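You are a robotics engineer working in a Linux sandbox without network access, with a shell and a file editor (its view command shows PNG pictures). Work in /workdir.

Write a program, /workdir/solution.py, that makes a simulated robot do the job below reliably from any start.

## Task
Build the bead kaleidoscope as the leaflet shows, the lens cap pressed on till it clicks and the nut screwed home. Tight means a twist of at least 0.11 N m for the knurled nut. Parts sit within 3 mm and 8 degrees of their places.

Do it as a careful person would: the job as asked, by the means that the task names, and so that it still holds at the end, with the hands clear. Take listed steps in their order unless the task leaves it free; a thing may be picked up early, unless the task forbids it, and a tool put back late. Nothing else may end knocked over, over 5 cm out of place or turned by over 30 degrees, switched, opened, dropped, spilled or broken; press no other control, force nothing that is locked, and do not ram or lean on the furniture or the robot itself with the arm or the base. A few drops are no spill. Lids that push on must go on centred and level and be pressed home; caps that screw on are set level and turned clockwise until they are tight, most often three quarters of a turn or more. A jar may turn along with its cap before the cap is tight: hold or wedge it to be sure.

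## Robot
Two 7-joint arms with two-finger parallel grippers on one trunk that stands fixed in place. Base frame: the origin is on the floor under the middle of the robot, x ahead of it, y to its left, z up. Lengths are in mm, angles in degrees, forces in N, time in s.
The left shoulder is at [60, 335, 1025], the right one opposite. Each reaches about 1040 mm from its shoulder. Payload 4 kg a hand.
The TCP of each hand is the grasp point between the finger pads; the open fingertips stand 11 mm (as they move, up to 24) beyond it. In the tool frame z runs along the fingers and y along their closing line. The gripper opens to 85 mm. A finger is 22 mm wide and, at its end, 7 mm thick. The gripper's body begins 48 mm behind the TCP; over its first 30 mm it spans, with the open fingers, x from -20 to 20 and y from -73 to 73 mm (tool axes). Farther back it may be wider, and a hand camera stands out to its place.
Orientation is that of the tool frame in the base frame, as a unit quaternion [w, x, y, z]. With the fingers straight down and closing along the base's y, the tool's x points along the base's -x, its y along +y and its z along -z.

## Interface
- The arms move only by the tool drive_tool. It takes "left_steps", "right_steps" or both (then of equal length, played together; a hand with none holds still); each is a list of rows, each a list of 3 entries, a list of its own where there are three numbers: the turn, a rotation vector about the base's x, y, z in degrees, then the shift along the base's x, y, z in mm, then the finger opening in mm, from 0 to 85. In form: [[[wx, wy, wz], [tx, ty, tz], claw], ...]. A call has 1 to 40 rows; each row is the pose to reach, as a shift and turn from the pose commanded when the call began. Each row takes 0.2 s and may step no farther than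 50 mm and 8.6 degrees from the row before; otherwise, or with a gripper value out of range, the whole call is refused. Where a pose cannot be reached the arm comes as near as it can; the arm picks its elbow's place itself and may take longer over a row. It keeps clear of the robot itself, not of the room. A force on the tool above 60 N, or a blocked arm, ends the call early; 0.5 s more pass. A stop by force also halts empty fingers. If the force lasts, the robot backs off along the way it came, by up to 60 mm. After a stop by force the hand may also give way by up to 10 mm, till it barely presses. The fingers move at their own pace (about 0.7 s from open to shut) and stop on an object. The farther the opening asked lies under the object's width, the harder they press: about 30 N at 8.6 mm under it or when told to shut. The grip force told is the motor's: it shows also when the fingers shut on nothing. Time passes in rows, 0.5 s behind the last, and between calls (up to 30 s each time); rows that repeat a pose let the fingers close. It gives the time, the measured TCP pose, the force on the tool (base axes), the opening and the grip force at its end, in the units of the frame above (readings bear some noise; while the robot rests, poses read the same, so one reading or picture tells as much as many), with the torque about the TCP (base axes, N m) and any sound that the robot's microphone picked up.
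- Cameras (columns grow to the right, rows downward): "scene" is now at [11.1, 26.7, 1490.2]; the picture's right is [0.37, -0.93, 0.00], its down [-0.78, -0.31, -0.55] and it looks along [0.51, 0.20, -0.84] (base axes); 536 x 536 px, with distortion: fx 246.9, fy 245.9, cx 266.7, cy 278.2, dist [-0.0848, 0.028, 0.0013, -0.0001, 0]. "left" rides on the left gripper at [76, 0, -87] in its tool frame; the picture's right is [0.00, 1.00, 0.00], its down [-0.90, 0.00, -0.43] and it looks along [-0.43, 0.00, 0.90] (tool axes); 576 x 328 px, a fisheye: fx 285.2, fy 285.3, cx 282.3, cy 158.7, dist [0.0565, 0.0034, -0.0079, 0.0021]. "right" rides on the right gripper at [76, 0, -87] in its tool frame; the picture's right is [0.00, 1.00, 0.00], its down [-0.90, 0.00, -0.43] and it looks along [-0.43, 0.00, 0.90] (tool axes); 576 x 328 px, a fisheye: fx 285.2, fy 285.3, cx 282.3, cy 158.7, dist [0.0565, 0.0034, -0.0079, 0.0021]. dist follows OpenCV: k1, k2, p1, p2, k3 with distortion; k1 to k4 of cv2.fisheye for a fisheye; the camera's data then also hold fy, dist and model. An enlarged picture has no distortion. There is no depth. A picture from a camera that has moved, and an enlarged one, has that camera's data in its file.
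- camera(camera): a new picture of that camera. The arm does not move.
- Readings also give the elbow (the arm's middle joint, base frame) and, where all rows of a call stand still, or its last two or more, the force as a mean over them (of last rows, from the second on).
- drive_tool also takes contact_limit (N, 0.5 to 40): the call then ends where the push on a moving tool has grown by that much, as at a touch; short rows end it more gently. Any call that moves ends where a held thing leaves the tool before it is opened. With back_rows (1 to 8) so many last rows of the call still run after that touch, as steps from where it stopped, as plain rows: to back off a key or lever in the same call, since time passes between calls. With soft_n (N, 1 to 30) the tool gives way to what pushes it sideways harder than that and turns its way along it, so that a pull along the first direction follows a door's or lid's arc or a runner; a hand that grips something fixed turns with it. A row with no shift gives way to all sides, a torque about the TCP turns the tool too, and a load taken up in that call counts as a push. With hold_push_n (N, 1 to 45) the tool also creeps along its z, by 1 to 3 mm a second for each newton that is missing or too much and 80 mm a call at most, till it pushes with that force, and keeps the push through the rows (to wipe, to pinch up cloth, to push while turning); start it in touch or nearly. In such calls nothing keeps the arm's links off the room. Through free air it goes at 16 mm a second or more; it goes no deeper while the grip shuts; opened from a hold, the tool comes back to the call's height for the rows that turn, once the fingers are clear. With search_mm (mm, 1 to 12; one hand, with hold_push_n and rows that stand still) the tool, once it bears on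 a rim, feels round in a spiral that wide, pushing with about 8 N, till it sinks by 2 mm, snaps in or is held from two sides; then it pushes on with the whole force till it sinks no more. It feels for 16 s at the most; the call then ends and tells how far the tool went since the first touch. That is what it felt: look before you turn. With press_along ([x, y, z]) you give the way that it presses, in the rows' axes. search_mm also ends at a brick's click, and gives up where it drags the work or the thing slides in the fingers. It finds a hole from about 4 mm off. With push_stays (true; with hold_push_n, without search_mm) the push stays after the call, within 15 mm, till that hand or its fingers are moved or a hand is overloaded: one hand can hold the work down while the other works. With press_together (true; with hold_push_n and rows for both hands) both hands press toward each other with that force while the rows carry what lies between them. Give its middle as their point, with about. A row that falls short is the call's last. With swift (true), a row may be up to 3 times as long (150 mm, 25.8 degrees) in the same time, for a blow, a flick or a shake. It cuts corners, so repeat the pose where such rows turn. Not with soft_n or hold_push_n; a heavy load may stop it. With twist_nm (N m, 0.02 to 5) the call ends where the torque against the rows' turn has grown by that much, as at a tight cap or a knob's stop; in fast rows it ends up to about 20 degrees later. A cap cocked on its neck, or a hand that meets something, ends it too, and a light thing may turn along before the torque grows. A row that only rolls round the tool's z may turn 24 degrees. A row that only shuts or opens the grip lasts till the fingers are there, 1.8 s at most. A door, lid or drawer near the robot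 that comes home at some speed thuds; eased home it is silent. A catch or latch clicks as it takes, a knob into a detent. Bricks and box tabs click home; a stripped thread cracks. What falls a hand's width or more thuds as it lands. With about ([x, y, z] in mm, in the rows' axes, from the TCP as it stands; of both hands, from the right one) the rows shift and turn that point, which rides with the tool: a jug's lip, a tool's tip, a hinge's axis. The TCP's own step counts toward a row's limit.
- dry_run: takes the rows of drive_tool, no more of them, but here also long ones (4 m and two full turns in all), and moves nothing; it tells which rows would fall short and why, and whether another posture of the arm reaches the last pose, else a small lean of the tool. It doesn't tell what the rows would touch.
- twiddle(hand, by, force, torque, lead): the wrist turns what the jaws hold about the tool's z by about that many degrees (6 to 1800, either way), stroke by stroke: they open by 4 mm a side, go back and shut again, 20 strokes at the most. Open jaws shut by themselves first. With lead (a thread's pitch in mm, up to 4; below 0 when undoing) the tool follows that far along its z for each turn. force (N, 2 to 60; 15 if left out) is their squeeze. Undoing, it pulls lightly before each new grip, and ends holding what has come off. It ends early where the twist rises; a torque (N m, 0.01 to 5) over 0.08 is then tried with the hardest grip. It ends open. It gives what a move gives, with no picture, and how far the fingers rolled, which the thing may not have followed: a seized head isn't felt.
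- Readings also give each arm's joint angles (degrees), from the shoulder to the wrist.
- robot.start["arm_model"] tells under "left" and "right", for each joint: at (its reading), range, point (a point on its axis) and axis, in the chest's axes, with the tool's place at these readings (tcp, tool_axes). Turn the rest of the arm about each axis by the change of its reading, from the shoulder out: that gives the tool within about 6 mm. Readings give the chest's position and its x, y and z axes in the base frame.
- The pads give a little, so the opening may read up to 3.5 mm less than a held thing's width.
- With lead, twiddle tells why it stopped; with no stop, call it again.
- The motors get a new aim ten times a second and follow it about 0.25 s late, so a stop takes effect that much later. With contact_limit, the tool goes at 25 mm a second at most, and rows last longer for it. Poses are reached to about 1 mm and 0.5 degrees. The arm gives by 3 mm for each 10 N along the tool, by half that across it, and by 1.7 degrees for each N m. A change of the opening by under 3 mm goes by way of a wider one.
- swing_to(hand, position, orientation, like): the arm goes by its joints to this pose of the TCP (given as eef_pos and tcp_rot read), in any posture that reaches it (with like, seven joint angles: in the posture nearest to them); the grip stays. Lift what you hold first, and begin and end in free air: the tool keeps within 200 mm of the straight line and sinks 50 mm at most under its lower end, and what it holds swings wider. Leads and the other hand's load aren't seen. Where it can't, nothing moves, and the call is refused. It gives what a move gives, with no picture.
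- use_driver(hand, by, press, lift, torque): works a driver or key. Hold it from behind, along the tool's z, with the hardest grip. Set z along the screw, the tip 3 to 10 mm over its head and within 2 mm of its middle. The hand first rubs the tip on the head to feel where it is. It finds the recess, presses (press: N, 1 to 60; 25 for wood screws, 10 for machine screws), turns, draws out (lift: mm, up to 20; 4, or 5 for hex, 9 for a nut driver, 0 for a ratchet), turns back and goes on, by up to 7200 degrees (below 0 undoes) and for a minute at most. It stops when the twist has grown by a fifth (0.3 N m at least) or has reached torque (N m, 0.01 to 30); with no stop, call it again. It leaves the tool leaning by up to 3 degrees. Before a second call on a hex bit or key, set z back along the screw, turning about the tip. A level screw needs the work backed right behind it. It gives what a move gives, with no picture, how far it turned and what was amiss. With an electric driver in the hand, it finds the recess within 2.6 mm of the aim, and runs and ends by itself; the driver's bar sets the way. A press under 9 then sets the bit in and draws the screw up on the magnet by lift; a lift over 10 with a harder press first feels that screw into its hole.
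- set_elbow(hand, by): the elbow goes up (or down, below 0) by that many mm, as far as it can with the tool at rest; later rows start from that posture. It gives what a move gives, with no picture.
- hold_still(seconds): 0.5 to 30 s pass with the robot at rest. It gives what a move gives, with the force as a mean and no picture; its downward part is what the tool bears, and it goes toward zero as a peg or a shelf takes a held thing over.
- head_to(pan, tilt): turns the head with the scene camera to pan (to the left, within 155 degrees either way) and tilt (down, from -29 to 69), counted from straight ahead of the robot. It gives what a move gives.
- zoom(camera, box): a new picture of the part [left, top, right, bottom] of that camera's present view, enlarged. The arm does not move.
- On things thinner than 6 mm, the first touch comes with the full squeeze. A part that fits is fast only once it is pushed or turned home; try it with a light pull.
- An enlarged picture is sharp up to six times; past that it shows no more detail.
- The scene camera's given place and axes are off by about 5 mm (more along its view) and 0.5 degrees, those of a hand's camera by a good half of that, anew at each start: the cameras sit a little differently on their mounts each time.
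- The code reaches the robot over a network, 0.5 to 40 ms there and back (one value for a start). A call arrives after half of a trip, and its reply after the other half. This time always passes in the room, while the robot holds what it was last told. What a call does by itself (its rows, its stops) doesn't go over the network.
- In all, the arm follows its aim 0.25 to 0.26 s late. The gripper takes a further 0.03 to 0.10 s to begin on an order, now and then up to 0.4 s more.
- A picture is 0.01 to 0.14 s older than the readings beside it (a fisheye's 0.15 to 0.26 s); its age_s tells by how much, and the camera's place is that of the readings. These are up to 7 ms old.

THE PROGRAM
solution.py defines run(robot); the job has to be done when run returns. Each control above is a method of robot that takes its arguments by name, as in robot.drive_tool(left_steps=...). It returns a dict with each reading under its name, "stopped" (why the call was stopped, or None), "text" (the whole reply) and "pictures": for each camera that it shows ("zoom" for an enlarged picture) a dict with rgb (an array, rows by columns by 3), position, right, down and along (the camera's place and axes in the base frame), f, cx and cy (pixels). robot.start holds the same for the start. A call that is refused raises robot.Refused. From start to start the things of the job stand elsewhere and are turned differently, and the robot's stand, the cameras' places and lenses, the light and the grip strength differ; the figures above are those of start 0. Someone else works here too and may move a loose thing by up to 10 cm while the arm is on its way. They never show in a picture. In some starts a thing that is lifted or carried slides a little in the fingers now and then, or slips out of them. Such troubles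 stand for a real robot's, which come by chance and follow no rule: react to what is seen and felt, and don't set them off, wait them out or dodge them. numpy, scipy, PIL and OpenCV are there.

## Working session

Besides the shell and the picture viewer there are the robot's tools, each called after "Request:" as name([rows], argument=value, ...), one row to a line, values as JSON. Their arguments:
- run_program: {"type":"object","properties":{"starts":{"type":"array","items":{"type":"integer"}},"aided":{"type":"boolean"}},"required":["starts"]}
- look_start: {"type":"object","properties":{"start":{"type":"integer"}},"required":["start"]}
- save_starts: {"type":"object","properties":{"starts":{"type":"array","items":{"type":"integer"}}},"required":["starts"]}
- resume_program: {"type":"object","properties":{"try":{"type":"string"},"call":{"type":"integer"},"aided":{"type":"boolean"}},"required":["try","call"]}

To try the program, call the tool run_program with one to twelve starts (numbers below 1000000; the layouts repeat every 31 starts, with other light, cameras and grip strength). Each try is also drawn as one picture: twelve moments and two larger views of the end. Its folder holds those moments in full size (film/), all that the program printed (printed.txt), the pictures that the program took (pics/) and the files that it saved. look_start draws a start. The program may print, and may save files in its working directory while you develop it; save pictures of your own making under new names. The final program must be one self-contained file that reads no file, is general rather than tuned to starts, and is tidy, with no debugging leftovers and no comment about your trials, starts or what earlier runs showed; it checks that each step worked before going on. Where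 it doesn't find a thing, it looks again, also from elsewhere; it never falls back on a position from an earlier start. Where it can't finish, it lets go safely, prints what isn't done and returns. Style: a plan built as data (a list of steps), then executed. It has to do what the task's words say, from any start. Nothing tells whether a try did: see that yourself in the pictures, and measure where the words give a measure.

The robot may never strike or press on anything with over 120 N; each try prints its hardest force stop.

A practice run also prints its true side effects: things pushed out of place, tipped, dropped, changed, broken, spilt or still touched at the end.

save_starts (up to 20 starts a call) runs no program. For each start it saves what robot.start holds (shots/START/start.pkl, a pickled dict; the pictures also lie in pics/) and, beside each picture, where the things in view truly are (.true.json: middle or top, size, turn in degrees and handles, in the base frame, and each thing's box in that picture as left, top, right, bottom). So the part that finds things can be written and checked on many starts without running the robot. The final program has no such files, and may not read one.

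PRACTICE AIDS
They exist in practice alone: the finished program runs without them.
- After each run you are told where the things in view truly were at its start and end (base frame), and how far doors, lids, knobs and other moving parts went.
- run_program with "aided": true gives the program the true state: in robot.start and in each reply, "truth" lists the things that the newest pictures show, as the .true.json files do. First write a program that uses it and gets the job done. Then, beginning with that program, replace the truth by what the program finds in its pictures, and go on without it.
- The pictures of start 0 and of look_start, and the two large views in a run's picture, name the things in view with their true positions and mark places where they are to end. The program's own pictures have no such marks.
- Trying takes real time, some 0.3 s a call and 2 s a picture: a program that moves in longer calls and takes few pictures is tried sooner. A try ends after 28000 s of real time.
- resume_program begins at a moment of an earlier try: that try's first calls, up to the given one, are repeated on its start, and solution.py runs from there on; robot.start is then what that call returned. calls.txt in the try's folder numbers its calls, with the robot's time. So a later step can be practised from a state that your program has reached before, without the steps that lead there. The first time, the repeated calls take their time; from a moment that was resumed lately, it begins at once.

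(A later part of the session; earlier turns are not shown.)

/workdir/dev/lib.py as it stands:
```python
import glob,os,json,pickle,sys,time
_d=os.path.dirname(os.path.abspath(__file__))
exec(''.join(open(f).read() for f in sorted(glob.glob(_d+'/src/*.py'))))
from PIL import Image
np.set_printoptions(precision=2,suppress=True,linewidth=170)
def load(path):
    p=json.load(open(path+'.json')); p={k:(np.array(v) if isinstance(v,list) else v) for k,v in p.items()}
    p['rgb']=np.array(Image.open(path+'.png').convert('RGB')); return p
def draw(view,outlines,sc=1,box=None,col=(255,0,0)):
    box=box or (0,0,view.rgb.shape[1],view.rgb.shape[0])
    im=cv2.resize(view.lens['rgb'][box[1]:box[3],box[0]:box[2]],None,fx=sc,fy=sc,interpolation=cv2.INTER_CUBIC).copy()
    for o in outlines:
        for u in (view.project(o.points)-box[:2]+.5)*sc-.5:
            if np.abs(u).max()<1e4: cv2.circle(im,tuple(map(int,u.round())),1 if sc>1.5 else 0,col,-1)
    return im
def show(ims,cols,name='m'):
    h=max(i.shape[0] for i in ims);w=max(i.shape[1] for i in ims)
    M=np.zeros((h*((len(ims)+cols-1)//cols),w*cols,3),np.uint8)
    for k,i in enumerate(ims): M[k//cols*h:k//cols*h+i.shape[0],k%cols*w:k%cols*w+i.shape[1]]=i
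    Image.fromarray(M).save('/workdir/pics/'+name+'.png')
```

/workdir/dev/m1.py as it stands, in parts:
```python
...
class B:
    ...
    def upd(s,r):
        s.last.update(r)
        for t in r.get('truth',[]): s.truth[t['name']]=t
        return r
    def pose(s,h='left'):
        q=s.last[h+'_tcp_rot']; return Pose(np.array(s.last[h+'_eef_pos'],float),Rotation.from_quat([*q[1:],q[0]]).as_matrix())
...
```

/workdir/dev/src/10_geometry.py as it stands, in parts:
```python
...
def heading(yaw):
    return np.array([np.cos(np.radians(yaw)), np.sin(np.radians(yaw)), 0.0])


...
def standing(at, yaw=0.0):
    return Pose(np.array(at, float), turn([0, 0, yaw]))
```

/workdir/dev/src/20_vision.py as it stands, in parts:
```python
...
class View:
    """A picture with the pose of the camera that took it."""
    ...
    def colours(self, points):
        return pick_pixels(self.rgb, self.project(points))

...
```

Request:
resume_program(try="006_start0", call=193, aided=true)

```text
start 0: the program ran to its end; ended at 374 s after 8 calls; force stops 0; side effects: scope tube is still touched; picture: runs/007_start0/film.png
truly, at the start (base frame, mm): kaleidoscope tube middle [697.0, 292.0, 817.0], turned 35.0 degrees; mirror prism middle [635.0, 332.0, 778.0], turned 157.0 degrees; spacer collar middle [710.0, 368.0, 746.0], turned 74.0 degrees; blue bead wheel middle [823.0, 212.0, 747.0], turned 1.0 degrees; red bead wheel middle [741.0, 120.0, 747.0], turned -141.0 degrees; lens cap middle [590.0, 394.0, 745.0], turned 38.0 degrees; knurled nut middle [458.0, 442.0, 746.0], turned 115.0 degrees
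truly, at the end (base frame, mm): kaleidoscope tube middle [652.0, 229.0, 817.0], turned 30.0 degrees; mirror prism middle [647.0, 227.0, 798.0], turned -179.0 degrees; spacer collar middle [675.0, 243.0, 844.0], turned 93.0 degrees; blue bead wheel middle [674.0, 242.0, 859.0], turned 30.0 degrees; red bead wheel middle [674.0, 243.0, 876.0], turned -101.0 degrees; lens cap middle [650.0, 228.0, 836.0], turned 65.0 degrees; knurled nut middle [675.0, 243.0, 895.0], turned -25.0 degrees; blue bead board middle [663.0, 325.0, 742.0], turned -47.0 degrees; kaleidoscope leaflet middle [889.0, 490.0, 863.0], turned -39.0 degrees
[6.9, 48.7, -2.3, 55.1, 1.7, 76.2, -33.5]
roll 50 yaw -25 j7 12 t 239.7 [675.3 242.4 918. ] F [-2.1, -0.5, 2.2] T [-0.03, 0.02, -0.01] w 26.2  [] ('knurled nut', [675.0, 243.0, 899.0], 70.0, 0) ('kaleidoscope tube', [652.0, 229.0, 817.0], 31.0, 0)
roll 50 yaw -75 j7 57 t 242.1 [675.  242.  917.9] F [-1.6, -0.4, 2.5] T [-0.03, 0.0, -0.01] w 26.2  [] ('knurled nut', [675.0, 243.0, 899.0], 20.0, 0) ('kaleidoscope tube', [652.0, 229.0, 817.0], 31.0, 0)
roll 50 yaw -125 j7 103 t 244.5 [675.1 242.3 917.7] F [-3.1, -0.7, 3.0] T [0.0, 0.05, 0.0] w 26.2  [] ('knurled nut', [675.0, 243.0, 899.0], -30.0, 0) ('kaleidoscope tube', [652.0, 229.0, 818.0], 31.0, 0)
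p_rot: [-0.212, 0.767, 0.317, 0.516]
right_contact_force: [1.8, 0.2, 0.2]
right_mean force: [1.99, 0.23, 0.22]
right_wrist_torque: [0.0, 0.26, -0.05]
right_gripper_width: 33.4
right_grasp_force: 30.0
right_joint angles: [31.5, 68.8, -18.3, 88.1, -0.8, -42.8, 18.8]
right_elbow: [395.8, -130.3, 1178.0]
left joints allow a turn about the tool's z of: [80.0, -310.0]
chest position: [-0.1, 0.0, 1024.7]
chest axes: [[1.0, 0.0, 0.0001], [0.0, 1.0, 0.0], [-0.0001, 0.0, 1.0]]
head pan, tilt: [21.7, 56.8]
twiddle yaw -125 t 276.6 [674.2 242.7 916.8] F [0.2, -0.1, -0.2] T [0.0, 0.0, 0.01] w 40.4  [] ('knurled nut', [674.0, 243.0, 898.0], -29.0, 0) ('kaleidoscope tube', [652.0, 229.0, 817.0], 31.0, 0)
, tilt: [21.7, 56.8]
fingers rolled: 360.0
strokes: 3
twiddle yaw -125 t 308.9 [673.7 243.  915.7] F [0.2, -0.7, 0.5] T [-0.03, -0.01, 0.04] w 39.3  [] ('knurled nut', [675.0, 243.0, 897.0], -29.0, 0) ('kaleidoscope tube', [652.0, 229.0, 817.0], 30.0, 0)
, tilt: [21.7, 56.8]
fingers rolled: 360.0
strokes: 3
twiddle yaw -125 t 341.4 [674.3 242.8 915.2] F [0.0, 0.5, 0.4] T [0.02, 0.02, 0.0] w 40.3  [] ('knurled nut', [675.0, 243.0, 896.0], -28.0, 0) ('kaleidoscope tube', [652.0, 229.0, 817.0], 30.0, 0)
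, tilt: [21.7, 56.8]
fingers rolled: 360.0
strokes: 3
twiddle yaw -125 t 374.2 [674.  243.4 914.7] F [0.6, -0.8, 1.0] T [0.01, 0.05, 0.01] w 40.2  [] ('knurled nut', [675.0, 243.0, 895.0], -25.0, 0) ('kaleidoscope tube', [652.0, 229.0, 817.0], 30.0, 0)
, tilt: [21.7, 56.8]
fingers rolled: 360.0
strokes: 3
```

```bash
cd /workdir; d=$(ls -d runs/* | tail -1); echo $d; head -c 2500 $d/printed.txt | sed 's/kaleidoscope //g'
```

```text
runs/007_start0
[6.9, 48.7, -2.3, 55.1, 1.7, 76.2, -33.5]
roll 50 yaw -25 j7 12 t 239.7 [675.3 242.4 918. ] F [-2.1, -0.5, 2.2] T [-0.03, 0.02, -0.01] w 26.2  [] ('knurled nut', [675.0, 243.0, 899.0], 70.0, 0) ('tube', [652.0, 229.0, 817.0], 31.0, 0)
roll 50 yaw -75 j7 57 t 242.1 [675.  242.  917.9] F [-1.6, -0.4, 2.5] T [-0.03, 0.0, -0.01] w 26.2  [] ('knurled nut', [675.0, 243.0, 899.0], 20.0, 0) ('tube', [652.0, 229.0, 817.0], 31.0, 0)
roll 50 yaw -125 j7 103 t 244.5 [675.1 242.3 917.7] F [-3.1, -0.7, 3.0] T [0.0, 0.05, 0.0] w 26.2  [] ('knurled nut', [675.0, 243.0, 899.0], -30.0, 0) ('tube', [652.0, 229.0, 818.0], 31.0, 0)
p_rot: [-0.212, 0.767, 0.317, 0.516]
right_contact_force: [1.8, 0.2, 0.2]
right_mean force: [1.99, 0.23, 0.22]
right_wrist_torque: [0.0, 0.26, -0.05]
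right_gripper_width: 33.4
right_grasp_force: 30.0
right_joint angles: [31.5, 68.8, -18.3, 88.1, -0.8, -42.8, 18.8]
right_elbow: [395.8, -130.3, 1178.0]
left joints allow a turn about the tool's z of: [80.0, -310.0]
chest position: [-0.1, 0.0, 1024.7]
chest axes: [[1.0, 0.0, 0.0001], [0.0, 1.0, 0.0], [-0.0001, 0.0, 1.0]]
head pan, tilt: [21.7, 56.8]
twiddle yaw -125 t 276.6 [674.2 242.7 916.8] F [0.2, -0.1, -0.2] T [0.0, 0.0, 0.01] w 40.4  [] ('knurled nut', [674.0, 243.0, 898.0], -29.0, 0) ('tube', [652.0, 229.0, 817.0], 31.0, 0)
, tilt: [21.7, 56.8]
fingers rolled: 360.0
strokes: 3
twiddle yaw -125 t 308.9 [673.7 243.  915.7] F [0.2, -0.7, 0.5] T [-0.03, -0.01, 0.04] w 39.3  [] ('knurled nut', [675.0, 243.0, 897.0], -29.0, 0) ('tube', [652.0, 229.0, 817.0], 30.0, 0)
, tilt: [21.7, 56.8]
fingers rolled: 360.0
strokes: 3
twiddle yaw -125 t 341.4 [674.3 242.8 915.2] F [0.0, 0.5, 0.4] T [0.02, 0.02, 0.0] w 40.3  [] ('knurled nut', [675.0, 243.0, 896.0], -28.0, 0) ('tube', [652.0, 229.0, 817.0], 30.0, 0)
, tilt: [21.7, 56.8]
fingers rolled: 360.0
strokes: 3
twiddle yaw -125 t 374.2 [674.  243.4 914.7] F [0.6, -0.8, 1.0] T [0.01, 0.05, 0.01] w 40.2  [] ('knurled nut', [675.0, 243.0, 895.0], -25.0, 0) ('tube', [652.0, 229.0, 817.0], 30.0, 0)
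, tilt: [21.7, 56.8]
fingers rolled: 360.0
strokes: 3
```

```bash
cd /workdir/dev && cat > m2.py <<'E'
def run(robot):
    b=B(robot); b.grip={'left':16,'right':20}
    N='knurled nut';TU='kaleidoscope tube'
    t0=time.time()
    def roll(a,n,g,dz=0,pre=0,post=0,**kw):
        rows=[[[0,0,0],[0,0,0],g]]*pre+[[[0,0,-a*k/n],[0,0,-dz*k/n],g] for k in range(1,n+1)]
        r=b.upd(robot.drive_tool(left_steps=rows+[rows[-1]]*post,**kw))
        return r
    def say(t):
        r=b.last
        print(t,'t %.0f/%.0f'%(r['t'],time.time()-t0),'yaw %.0f j7 %.0f'%(b.pose().yaw,r['left_joint angles'][6]),b.pose().at,r['left_contact_force'],r['left_wrist_torque'][2],r['left_gripper_width'],b.truth[N]['centre'][2],b.truth[N]['yaw'],b.truth[TU]['yaw'],(r['stopped'] or '')[:70],r.get('heard',''))
    r=roll(170,9,16,170/360,twist_nm=.08); say('first')
    for k in range(10):
        roll(-280,12,40,pre=1); 
        if k<2: say('back')
        r=roll(280,12 if k<7 else 28,16,280/360,pre=1,twist_nm=.08); say('fwd')
        if r['stopped']: print(r['stopped']); break
    if b.last['left_joint angles'][6]>50: roll(-150,8,40,pre=1); roll(0,1,16); say('regrip')
    for k in range(14):
        r=roll(2 if k<6 else 6,2,16,post=2); say('slow')
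        if r.get('heard'): break
E
cat src/*.py m1.py m2.py > ../solution.py
```

```text
(no output)
```

Request:
resume_program(try="006_start0", call=193, aided=true)

```text
start 0: the program ran to its end; ended at 342 s after 31 calls; force stops 0; side effects: scope tube is still touched; scope nut is still touched; picture: runs/008_start0/film.png
truly, at the start (base frame, mm): kaleidoscope tube middle [697.0, 292.0, 817.0], turned 35.0 degrees; mirror prism middle [635.0, 332.0, 778.0], turned 157.0 degrees; spacer collar middle [710.0, 368.0, 746.0], turned 74.0 degrees; blue bead wheel middle [823.0, 212.0, 747.0], turned 1.0 degrees; red bead wheel middle [741.0, 120.0, 747.0], turned -141.0 degrees; lens cap middle [590.0, 394.0, 745.0], turned 38.0 degrees; knurled nut middle [458.0, 442.0, 746.0], turned 115.0 degrees
truly, at the end (base frame, mm): kaleidoscope tube middle [652.0, 229.0, 817.0], turned 30.0 degrees; spacer collar middle [675.0, 243.0, 844.0], turned 92.0 degrees; blue bead wheel middle [675.0, 242.0, 859.0], turned 29.0 degrees; red bead wheel middle [675.0, 243.0, 876.0], turned -101.0 degrees; lens cap middle [651.0, 229.0, 836.0], turned 64.0 degrees; knurled nut middle [675.0, 243.0, 893.0], turned 119.0 degrees; blue bead board middle [663.0, 325.0, 742.0], turned -47.0 degrees; kaleidoscope leaflet middle [889.0, 490.0, 863.0], turned -39.0 degrees
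.0  
back t 246/23 yaw 135 j7 -119 [675.7 242.7 919.1] [-0.7, -0.4, -1.4] -0.01 40.4 899.0 -50.0 31.0  
fwd t 251/41 yaw -145 j7 112 [675.4 243.4 917.4] [0.7, 0.2, 0.1] -0.02 25.6 898.0 33.0 30.0  
back t 256/55 yaw 135 j7 -118 [675.5 242.3 918.5] [-0.1, -0.1, 0.1] 0.0 40.9 898.0 33.0 31.0  
fwd t 262/68 yaw -145 j7 112 [675.8 243.4 917. ] [-0.5, 1.1, 1.1] 0.01 26.1 897.0 111.0 30.0  
fwd t 272/88 yaw -145 j7 112 [675.7 243.3 915.8] [-0.9, 0.6, 0.0] -0.01 26.5 896.0 -169.0 30.0  
fwd t 283/110 yaw -145 j7 112 [675.1 243.7 915.1] [-1.0, -0.2, -0.9] -0.01 26.2 896.0 -88.0 30.0  
fwd t 294/129 yaw -145 j7 112 [675.6 243.3 913.5] [-1.8, 0.0, 0.4] -0.05 25.7 895.0 -3.0 30.0  
fwd t 304/148 yaw -145 j7 112 [674.6 243.8 912.6] [-0.9, -1.1, 0.2] 0.01 25.6 894.0 75.0 30.0  
fwd t 315/170 yaw -145 j7 111 [675.  243.3 912. ] [-0.8, 0.3, 0.3] -0.04 26.4 893.0 154.0 30.0  
fwd t 322/185 yaw 117 j7 -100 [675.1 242.9 912. ] [-1.1, -0.2, -0.4] -0.07 26.3 893.0 136.0 30.0 stopped in row 5 (left hand): the torque grew by the amount asked; the 
stopped in row 5 (left hand): the torque grew by the amount asked; the commanded pose is now the measured one
slow t 324/188 yaw 116 j7 -99 [675.  242.9 912. ] [0.2, -1.0, 0.1] 0.12 26.3 893.0 135.0 30.0  
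slow t 325/191 yaw 114 j7 -97 [675.  242.8 912. ] [0.3, -0.4, 0.2] 0.14 26.3 893.0 133.0 30.0  
slow t 326/194 yaw 112 j7 -95 [675.  242.8 912. ] [0.2, -0.3, 0.1] 0.15 26.3 893.0 131.0 30.0  
slow t 328/197 yaw 110 j7 -93 [675.3 242.9 912. ] [-1.3, 0.1, -0.4] 0.15 26.3 893.0 129.0 30.0  
slow t 330/203 yaw 108 j7 -91 [675.1 242.9 912. ] [-0.6, -0.6, 0.0] 0.17 26.3 893.0 127.0 30.0  
slow t 331/205 yaw 106 j7 -89 [675.1 242.9 912. ] [-0.1, -1.6, -0.6] 0.18 26.3 893.0 125.0 30.0  
slow t 332/209 yaw 100 j7 -83 [675.1 242.7 911.8] [-0.3, 0.1, -0.3] 0.14 26.3 893.0 119.0 30.0  
slow t 334/214 yaw 94 j7 -78 [674.9 242.9 911.7] [-0.1, -0.8, -0.4] 0.14 26.3 893.0 119.0 30.0  
slow t 335/217 yaw 88 j7 -72 [675.4 241.7 911.9] [-1.0, 0.2, -0.2] -0.01 26.1 893.0 119.0 30.0  
slow t 336/220 yaw 82 j7 -67 [674.9 242.5 911.7] [0.2, 0.5, 0.3] 0.25 25.2 893.0 119.0 30.0  
slow t 338/222 yaw 76 j7 -61 [675.  242.6 911.6] [0.2, -0.2, -0.4] 0.4 26.1 893.0 119.0 30.0  
slow t 339/225 yaw 70 j7 -56 [675.  242.7 911.6] [0.4, -0.7, -2.4] 0.28 26.3 893.0 119.0 30.0  
slow t 340/228 yaw 64 j7 -50 [675.1 242.7 911.7] [0.6, -0.3, -3.6] 0.16 26.3 893.0 119.0 30.0  
slow t 342/232 yaw 58 j7 -44 [675.2 242.7 911.6] [-0.1, 0.6, -1.9] 0.12 26.3 893.0 119.0 30.0
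```

```bash
cd /workdir; d=$(ls -d runs/* | tail -1); echo $d; head -c 2700 $d/printed.txt
```

```text
runs/008_start0
first t 240/12 yaw -145 j7 112 [675.3 242.5 917.8] [-3.0, -0.7, -3.0] 0.0 26.2 899.0 -50.0 31.0  
back t 246/23 yaw 135 j7 -119 [675.7 242.7 919.1] [-0.7, -0.4, -1.4] -0.01 40.4 899.0 -50.0 31.0  
fwd t 251/41 yaw -145 j7 112 [675.4 243.4 917.4] [0.7, 0.2, 0.1] -0.02 25.6 898.0 33.0 30.0  
back t 256/55 yaw 135 j7 -118 [675.5 242.3 918.5] [-0.1, -0.1, 0.1] 0.0 40.9 898.0 33.0 31.0  
fwd t 262/68 yaw -145 j7 112 [675.8 243.4 917. ] [-0.5, 1.1, 1.1] 0.01 26.1 897.0 111.0 30.0  
fwd t 272/88 yaw -145 j7 112 [675.7 243.3 915.8] [-0.9, 0.6, 0.0] -0.01 26.5 896.0 -169.0 30.0  
fwd t 283/110 yaw -145 j7 112 [675.1 243.7 915.1] [-1.0, -0.2, -0.9] -0.01 26.2 896.0 -88.0 30.0  
fwd t 294/129 yaw -145 j7 112 [675.6 243.3 913.5] [-1.8, 0.0, 0.4] -0.05 25.7 895.0 -3.0 30.0  
fwd t 304/148 yaw -145 j7 112 [674.6 243.8 912.6] [-0.9, -1.1, 0.2] 0.01 25.6 894.0 75.0 30.0  
fwd t 315/170 yaw -145 j7 111 [675.  243.3 912. ] [-0.8, 0.3, 0.3] -0.04 26.4 893.0 154.0 30.0  
fwd t 322/185 yaw 117 j7 -100 [675.1 242.9 912. ] [-1.1, -0.2, -0.4] -0.07 26.3 893.0 136.0 30.0 stopped in row 5 (left hand): the torque grew by the amount asked; the 
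stopped in row 5 (left hand): the torque grew by the amount asked; the commanded pose is now the measured one
slow t 324/188 yaw 116 j7 -99 [675.  242.9 912. ] [0.2, -1.0, 0.1] 0.12 26.3 893.0 135.0 30.0  
slow t 325/191 yaw 114 j7 -97 [675.  242.8 912. ] [0.3, -0.4, 0.2] 0.14 26.3 893.0 133.0 30.0  
slow t 326/194 yaw 112 j7 -95 [675.  242.8 912. ] [0.2, -0.3, 0.1] 0.15 26.3 893.0 131.0 30.0  
slow t 328/197 yaw 110 j7 -93 [675.3 242.9 912. ] [-1.3, 0.1, -0.4] 0.15 26.3 893.0 129.0 30.0  
slow t 330/203 yaw 108 j7 -91 [675.1 242.9 912. ] [-0.6, -0.6, 0.0] 0.17 26.3 893.0 127.0 30.0  
slow t 331/205 yaw 106 j7 -89 [675.1 242.9 912. ] [-0.1, -1.6, -0.6] 0.18 26.3 893.0 125.0 30.0  
slow t 332/209 yaw 100 j7 -83 [675.1 242.7 911.8] [-0.3, 0.1, -0.3] 0.14 26.3 893.0 119.0 30.0  
slow t 334/214 yaw 94 j7 -78 [674.9 242.9 911.7] [-0.1, -0.8, -0.4] 0.14 26.3 893.0 119.0 30.0  
slow t 335/217 yaw 88 j7 -72 [675.4 241.7 911.9] [-1.0, 0.2, -0.2] -0.01 26.1 893.0 119.0 30.0  
slow t 336/220 yaw 82 j7 -67 [674.9 242.5 911.7] [0.2, 0.5, 0.3] 0.25 25.2 893.0 119.0 30.0  
slow t 338/222 yaw 76 j7 -61 [675.  242.6 911.6] [0.2, -0.2, -0.4] 0.4 26.1 893.0 119.0 30.0  
slow t 339/225 yaw 70 j7 -56 [675.  242.7 911.6] [0.4, -0.7, -2.4] 0.28 26.3 893.0 119.0 30.0  
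slow t 340/228 yaw 64 j7 -50 [675.1 242.7 911.7] [0.6, -0.3, -3.6] 0.16 26.3 893.0 119.0 30.0  
slow t 342/232 yaw 58 j7 -44 [675.2 242.7 911.6] [-0.1, 0.6, -1.9] 0.12 26.3 893.0 119.0 30.0  
```

```bash
cd /workdir/dev && cat > src/30_board.py <<'E'

# ---------------------------------------------------------------- the bead board

DESK_HEIGHT = 740.0                  # first guess at the felt; the parts' sizes then tell it exactly
BOARD_HALF = np.array([250.0, 130.0])
FELT_HALF = BOARD_HALF - 8.0
FELT_OVER_DESK = 9.0
RIM_OVER_FELT = 4.0


def level_grid(pose, half, step):
    """Points of a level rectangle about a pose; rows run along its y, columns along its x."""
    xs, ys = (np.arange(-h, h + step / 2, step) for h in np.broadcast_to(half, 2))
    x, y = np.meshgrid(xs, ys)
    return pose(np.dstack([x, y, 0 * x]))


def blueness(rgb):
    return (rgb[..., 2] - rgb[..., 0]) / (rgb.sum(axis=-1) + 30.0)


def find_board(views, height):
    """The board's pose from the blue felt in these views: x along it, y away from the robot."""
    step = 4.0
    grid = level_grid(standing([650, 0, height]), (550, 950), step)
    felt = np.zeros(grid.shape[:2], np.uint8)
    for view in views:
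        felt |= blueness(view.colours(grid)) > 0.09
    felt = cv2.morphologyEx(felt, cv2.MORPH_OPEN, np.ones((7, 7), np.uint8))
    count, labels, stats, _ = cv2.connectedComponentsWithStats(felt)
    if count < 2 or stats[1:, cv2.CC_STAT_AREA].max() * step ** 2 < FELT_HALF.prod():
        return None
    points = grid[labels == 1 + stats[1:, cv2.CC_STAT_AREA].argmax()][:, :2]
    middle, size, angle = cv2.minAreaRect(points.astype(np.float32))
    yaw = angle + (90 if size[1] > size[0] else 0)
    if heading(yaw + 90)[:2] @ middle < 0:
        yaw += 180
    return standing([*middle, height], yaw)

E
cat > b1.py <<'E'
from lib import *
for s in range(20):
    st=pickle.load(open(f'../shots/{s}/start.pkl','rb'))
    tr=[t for c in('scene','left','right') for t in json.load(open(f'../shots/{s}/pics/000_{c}.true.json'))['things'] if 'board' in t['name']]
    o=[find_board([View(st['pictures'][c]) for c in cs],740) for cs in (['scene'],['scene','left','right'])]
    print(s,*[(b.at[:2].round(),round(b.yaw)) if b else None for b in o],tr and (tr[0]['centre'],tr[0]['yaw']))
E
python3 b1.py
```

```text
0 (array([645., 341.]), -47) (array([646., 341.]), -47) []
1 (array([614., 372.]), -45) (array([675., 313.]), -45) ([672.0, 311.0, 742.0], -45.0)
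2 (array([642., 334.]), -49) (array([635., 333.]), -50) ([638.0, 335.0, 742.0], -49.0)
3 (array([656., 298.]), -48) (array([659., 302.]), -47) []
4 (array([677., 313.]), -45) (array([671., 311.]), -45) ([672.0, 311.0, 742.0], -45.0)
5 None (array([652., 322.]), -42) ([667.0, 307.0, 742.0], -42.0)
6 (array([695., 284.]), -46) (array([636., 346.]), -45) []
7 (array([671., 338.]), -46) (array([679., 317.]), -45) []
8 None (array([579., 401.]), -44) ([633.0, 345.0, 742.0], -45.0)
9 None None ([643.0, 346.0, 742.0], -46.0)
10 None (array([608., 356.]), -46) ([661.0, 309.0, 742.0], -46.0)
11 None (array([538., 389.]), -85) ([672.0, 312.0, 742.0], -46.0)
12 None None ([683.0, 289.0, 742.0], -41.0)
13 (array([657., 340.]), -44) (array([651., 337.]), -44) ([646.0, 330.0, 742.0], -44.0)
14 None None ([678.0, 304.0, 742.0], -43.0)
15 (array([655., 311.]), -46) (array([665., 311.]), -46) ([672.0, 311.0, 742.0], -45.0)
16 (array([639., 357.]), -45) (array([636., 353.]), -44) ([636.0, 346.0, 742.0], -45.0)
17 None None []
18 (array([610., 362.]), -44) (array([677., 305.]), -43) ([682.0, 303.0, 742.0], -43.0)
19 None None []
```

```bash
cd /workdir; ls; ls dev dev/src; cat dev/src/10_geometry.py dev/src/20_vision.py dev/src/30_board.py
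```

```text
dev
pics
runs
shots
solution.py
start0
summ.py
dev:
b1.py
base.py
fing.py
fing2.py
fit0.py
fit1.py
fit2.py
g.py
geo.py
k.py
lib.py
m1.py
m2.py
mont.py
src
t1.py
t2.py
util.py

dev/src:
10_geometry.py
20_vision.py
30_board.py
from dataclasses import dataclass

import cv2
import numpy as np
from scipy.optimize import minimize
from scipy.spatial.transform import Rotation

UP = np.array([0.0, 0.0, 1.0])


class Trouble(Exception):
    """A step did not work out; it may be tried again."""


# ---------------------------------------------------------------- geometry

def heading(yaw):
    return np.array([np.cos(np.radians(yaw)), np.sin(np.radians(yaw)), 0.0])


def bearing(vector):
    return float(np.degrees(np.arctan2(vector[1], vector[0])))


def wrap(angle, period=360.0):
    return (angle + period / 2) % period - period / 2


def turn(vector):
    """Rotation matrix of a rotation vector in degrees."""
    return cv2.Rodrigues(np.radians(np.asarray(vector, float)))[0]


def turn_of(matrix):
    return Rotation.from_matrix(matrix).as_rotvec(degrees=True)


def unit(vector):
    return vector / np.linalg.norm(vector, axis=-1, keepdims=True)


def flat(vector):
    """Length in the horizontal plane."""
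    return np.linalg.norm(np.asarray(vector)[..., :2], axis=-1)


def tool_frame(yaw, pitch):
    """Fingers down, leaning toward yaw by pitch, the camera on that side."""
    ahead = heading(yaw)
    c, s = np.cos(np.radians(pitch)), np.sin(np.radians(pitch))
    x, z = c * ahead + s * UP, s * ahead - c * UP
    return np.stack([x, np.cross(z, x), z], axis=1)


@dataclass
class Pose:
    """A place and three axes. A part's place is the middle of its underside."""
    at: np.ndarray
    axes: np.ndarray

    def __call__(self, points):
        return np.asarray(points, float) @ self.axes.T + self.at

    def __mul__(self, other):
        return Pose(self(other.at), self.axes @ other.axes)

    def inverse(self):
        return Pose(-self.axes.T @ self.at, self.axes.T)

    def shifted(self, by):
        return Pose(self.at + by, self.axes)

    @property
    def yaw(self):
        return bearing(self.axes[:, 0])

    @property
    def tilt(self):
        return float(np.degrees(np.arccos(np.clip(self.axes[2, 2], -1, 1))))


def standing(at, yaw=0.0):
    return Pose(np.array(at, float), turn([0, 0, yaw]))


# ---------------------------------------------------------------- pictures

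class Outline:
    """Points along a thing's visible edges, with each edge's direction."""

    def __init__(self, points, along):
        self.points, self.along = np.asarray(points, float), np.asarray(along, float)

    def __add__(self, other):
        return Outline(np.vstack([self.points, other.points]), np.vstack([self.along, other.along]))

    def placed(self, pose):
        return Outline(pose(self.points), self.along @ pose.axes.T)


def rings(*circles, x=0.0, count=72):
    """Level circles, each given as (radius, height), round an upright axis."""
    angle = np.linspace(0, 2 * np.pi, count, endpoint=False)
    out = np.stack([np.cos(angle), np.sin(angle), 0 * angle], axis=1)
    return Outline(np.vstack([r * out + [x, 0, z] for r, z in circles]),
                   np.vstack([np.cross(UP, out)] * len(circles)))


def lines(*segments, count=16):
    share = np.linspace(0.06, 0.94, count)[:, None]
    ends = np.array(segments, float)
    return Outline(np.vstack([a + share * (b - a) for a, b in ends]),
                   np.repeat(unit(ends[:, 1] - ends[:, 0]), count, axis=0))


def edge_tensor(image, blur):
    """Per pixel: the colour gradient as a vector of doubled angle, and its squared size."""
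    smooth = cv2.GaussianBlur(image, (0, 0), blur)
    gx = cv2.Sobel(smooth, cv2.CV_32F, 1, 0, scale=blur / 8)
    gy = cv2.Sobel(smooth, cv2.CV_32F, 0, 1, scale=blur / 8)
    return np.dstack([(gx * gx - gy * gy).sum(2), (2 * gx * gy).sum(2), (gx * gx + gy * gy).sum(2)])


def pick_pixels(image, pixels):
    """Interpolated values at (column, row) places; zero outside the picture."""
    pixels = np.asarray(pixels, np.float32)
    grid = pixels if pixels.ndim == 3 else pixels[None]
    values = cv2.remap(image, grid, None, cv2.INTER_LINEAR, borderMode=cv2.BORDER_CONSTANT)
    return values if pixels.ndim == 3 else values[0]


class View:
    """A picture with the pose of the camera that took it."""

    def __init__(self, picture, pose=None):
        self.lens = picture
        self.rgb = picture["rgb"].astype(np.float32)
        self.pose = pose or given_pose(picture)
        self.tensors = {}

    def project(self, points):
        local = (np.asarray(points, float) - self.pose.at) @ self.pose.axes
        depth = np.maximum(local[..., 2], 1e-3)
        x, y = local[..., 0] / depth, local[..., 1] / depth
        lens, k = self.lens, self.lens.get("dist")
        if lens.get("model") == "fisheye":
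            radius = np.hypot(x, y) + 1e-12
            angle = np.arctan(radius)
            scale = angle * np.polyval([k[3], k[2], k[1], k[0], 1], angle ** 2) / radius
            x, y = x * scale, y * scale
        elif k is not None:
            r2 = x * x + y * y
            scale = np.polyval([k[4], k[1], k[0], 1], r2)
            x, y = (x * scale + 2 * k[2] * x * y + k[3] * (r2 + 2 * x * x),
                    y * scale + k[2] * (r2 + 2 * y * y) + 2 * k[3] * x * y)
        return np.stack([lens["cx"] + lens["f"] * x, lens["cy"] + lens.get("fy", lens["f"]) * y], axis=-1) - 0.5

    def pixel_size(self, point):
        return float((point - self.pose.at) @ self.pose.axes[:, 2]) / self.lens["f"]

    def colours(self, points):
        return pick_pixels(self.rgb, self.project(points))

    def edges_on(self, outline, blur):
        """For each outline point: squared gradient across the outline, and in all."""
        blur = max(0.7, round(blur, 1))
        if blur not in self.tensors:
            self.tensors[blur] = edge_tensor(self.rgb, blur)
        pixels = self.project(outline.points)
        dx, dy = unit(self.project(outline.points + 0.1 * outline.along) - pixels).T
        c, s, size = pick_pixels(self.tensors[blur], pixels).T
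        return np.maximum(size - c * (dx * dx - dy * dy) - s * 2 * dx * dy, 0) / 2, size

    def strength(self, outline, blur):
        return float(np.mean(self.edges_on(outline, blur)[0] ** 0.25))

    def match(self, outline, blur=1.0):
        """Near 1 where the picture has an edge all along the outline, near 0 in clutter."""
        across, size = self.edges_on(outline, blur)
        return float(np.mean((2 * across - size) / (size + FAINT_EDGE ** 2)))

    def fit(self, outline, pose, free="xy", blurs=(0.4, 0.1)):
        """The pose at which the outline lies best on the edges. free names shifts (x, y, z)
        and turns (a, b about x, y; c about z); blurs are in mm, from coarse to fine."""
        index = ["xyzabc".index(name) for name in free]
        pivot = outline.points.mean(axis=0)
        for blur in blurs:
            start, middle = pose, pose(pivot)
            pixels = blur / self.pixel_size(middle)
            sight = unit(middle - self.pose.at)
            ways = np.stack([[1, 0, 0], [0, 1, 0], 4 * sight], axis=1)

            def posed(values):
                change = np.zeros(6)
                change[index] = values
                axes = turn(4 * change[3:]) @ start.axes
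                return Pose(middle + ways @ change[:3] - axes @ pivot, axes)

            step = max(blur, self.pixel_size(middle))
            best = minimize(lambda values: -self.strength(outline.placed(posed(values)), pixels),
                            np.zeros(len(index)), method="Nelder-Mead",
                            options={"initial_simplex": step * np.eye(len(index) + 1, len(index), -1),
                                     "xatol": step / 20, "fatol": 1e-3})
            pose = posed(best.x)
        return pose


FAINT_EDGE = 3.0


def given_pose(picture):
    axes = np.stack([picture["right"], picture["down"], picture["along"]], axis=1)
    return Pose(np.array(picture["position"], float), Rotation.from_matrix(axes).as_matrix())


# The hand camera as it is built, and the edges of the open finger pads, in the tool frame.
MOUNT = Pose(np.array([76.3, 0.0, -86.4]), turn([0, 0, 90]) @ turn([-25.5, 0, 0]))
PAD_EDGES = [((11, 49.55, -26), (11, 49.55, 7)), ((11, 44.35, -26), (11, 44.35, 7)),
             ((10.5, 44.5, 8.5), (10.5, 49.5, 8.5)), ((11, 44.5, -26.5), (11, 49.5, -26.5)),
             ((-7, 42.75, 11), (7, 42.75, 11)), ((-11, 42.8, -22), (-11, 42.8, 6))]
PADS = lines(*PAD_EDGES, *(np.array(PAD_EDGES) * [1, -1, 1]))


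def measure_mount(picture):
    """Where the camera really sits on the hand, from how it sees the open fingers."""
    view = View(picture, MOUNT)
    steps = np.arange(-6, 6.1, 0.75)
    guesses = [standing(MOUNT.axes @ [x, y, z]) for x in steps for y in steps for z in (-4, 0, 4)]
    pads = max(guesses, key=lambda pose: view.match(PADS.placed(pose), 1.5))
    pads = view.fit(PADS, pads, "xyz", (0.6, 0.3))
    return pads.inverse() * MOUNT, view.match(PADS.placed(pads))


# ---------------------------------------------------------------- the bead board

DESK_HEIGHT = 740.0                  # first guess at the felt; the parts' sizes then tell it exactly
BOARD_HALF = np.array([250.0, 130.0])
FELT_HALF = BOARD_HALF - 8.0
FELT_OVER_DESK = 9.0
RIM_OVER_FELT = 4.0


def level_grid(pose, half, step):
    """Points of a level rectangle about a pose; rows run along its y, columns along its x."""
    xs, ys = (np.arange(-h, h + step / 2, step) for h in np.broadcast_to(half, 2))
    x, y = np.meshgrid(xs, ys)
    return pose(np.dstack([x, y, 0 * x]))


def blueness(rgb):
    return (rgb[..., 2] - rgb[..., 0]) / (rgb.sum(axis=-1) + 30.0)


def find_board(views, height):
    """The board's pose from the blue felt in these views: x along it, y away from the robot."""
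    step = 4.0
    grid = level_grid(standing([650, 0, height]), (550, 950), step)
    felt = np.zeros(grid.shape[:2], np.uint8)
    for view in views:
        felt |= blueness(view.colours(grid)) > 0.09
    felt = cv2.morphologyEx(felt, cv2.MORPH_OPEN, np.ones((7, 7), np.uint8))
    count, labels, stats, _ = cv2.connectedComponentsWithStats(felt)
    if count < 2 or stats[1:, cv2.CC_STAT_AREA].max() * step ** 2 < FELT_HALF.prod():
        return None
    points = grid[labels == 1 + stats[1:, cv2.CC_STAT_AREA].argmax()][:, :2]
    middle, size, angle = cv2.minAreaRect(points.astype(np.float32))
    yaw = angle + (90 if size[1] > size[0] else 0)
    if heading(yaw + 90)[:2] @ middle < 0:
        yaw += 180
    return standing([*middle, height], yaw)
```

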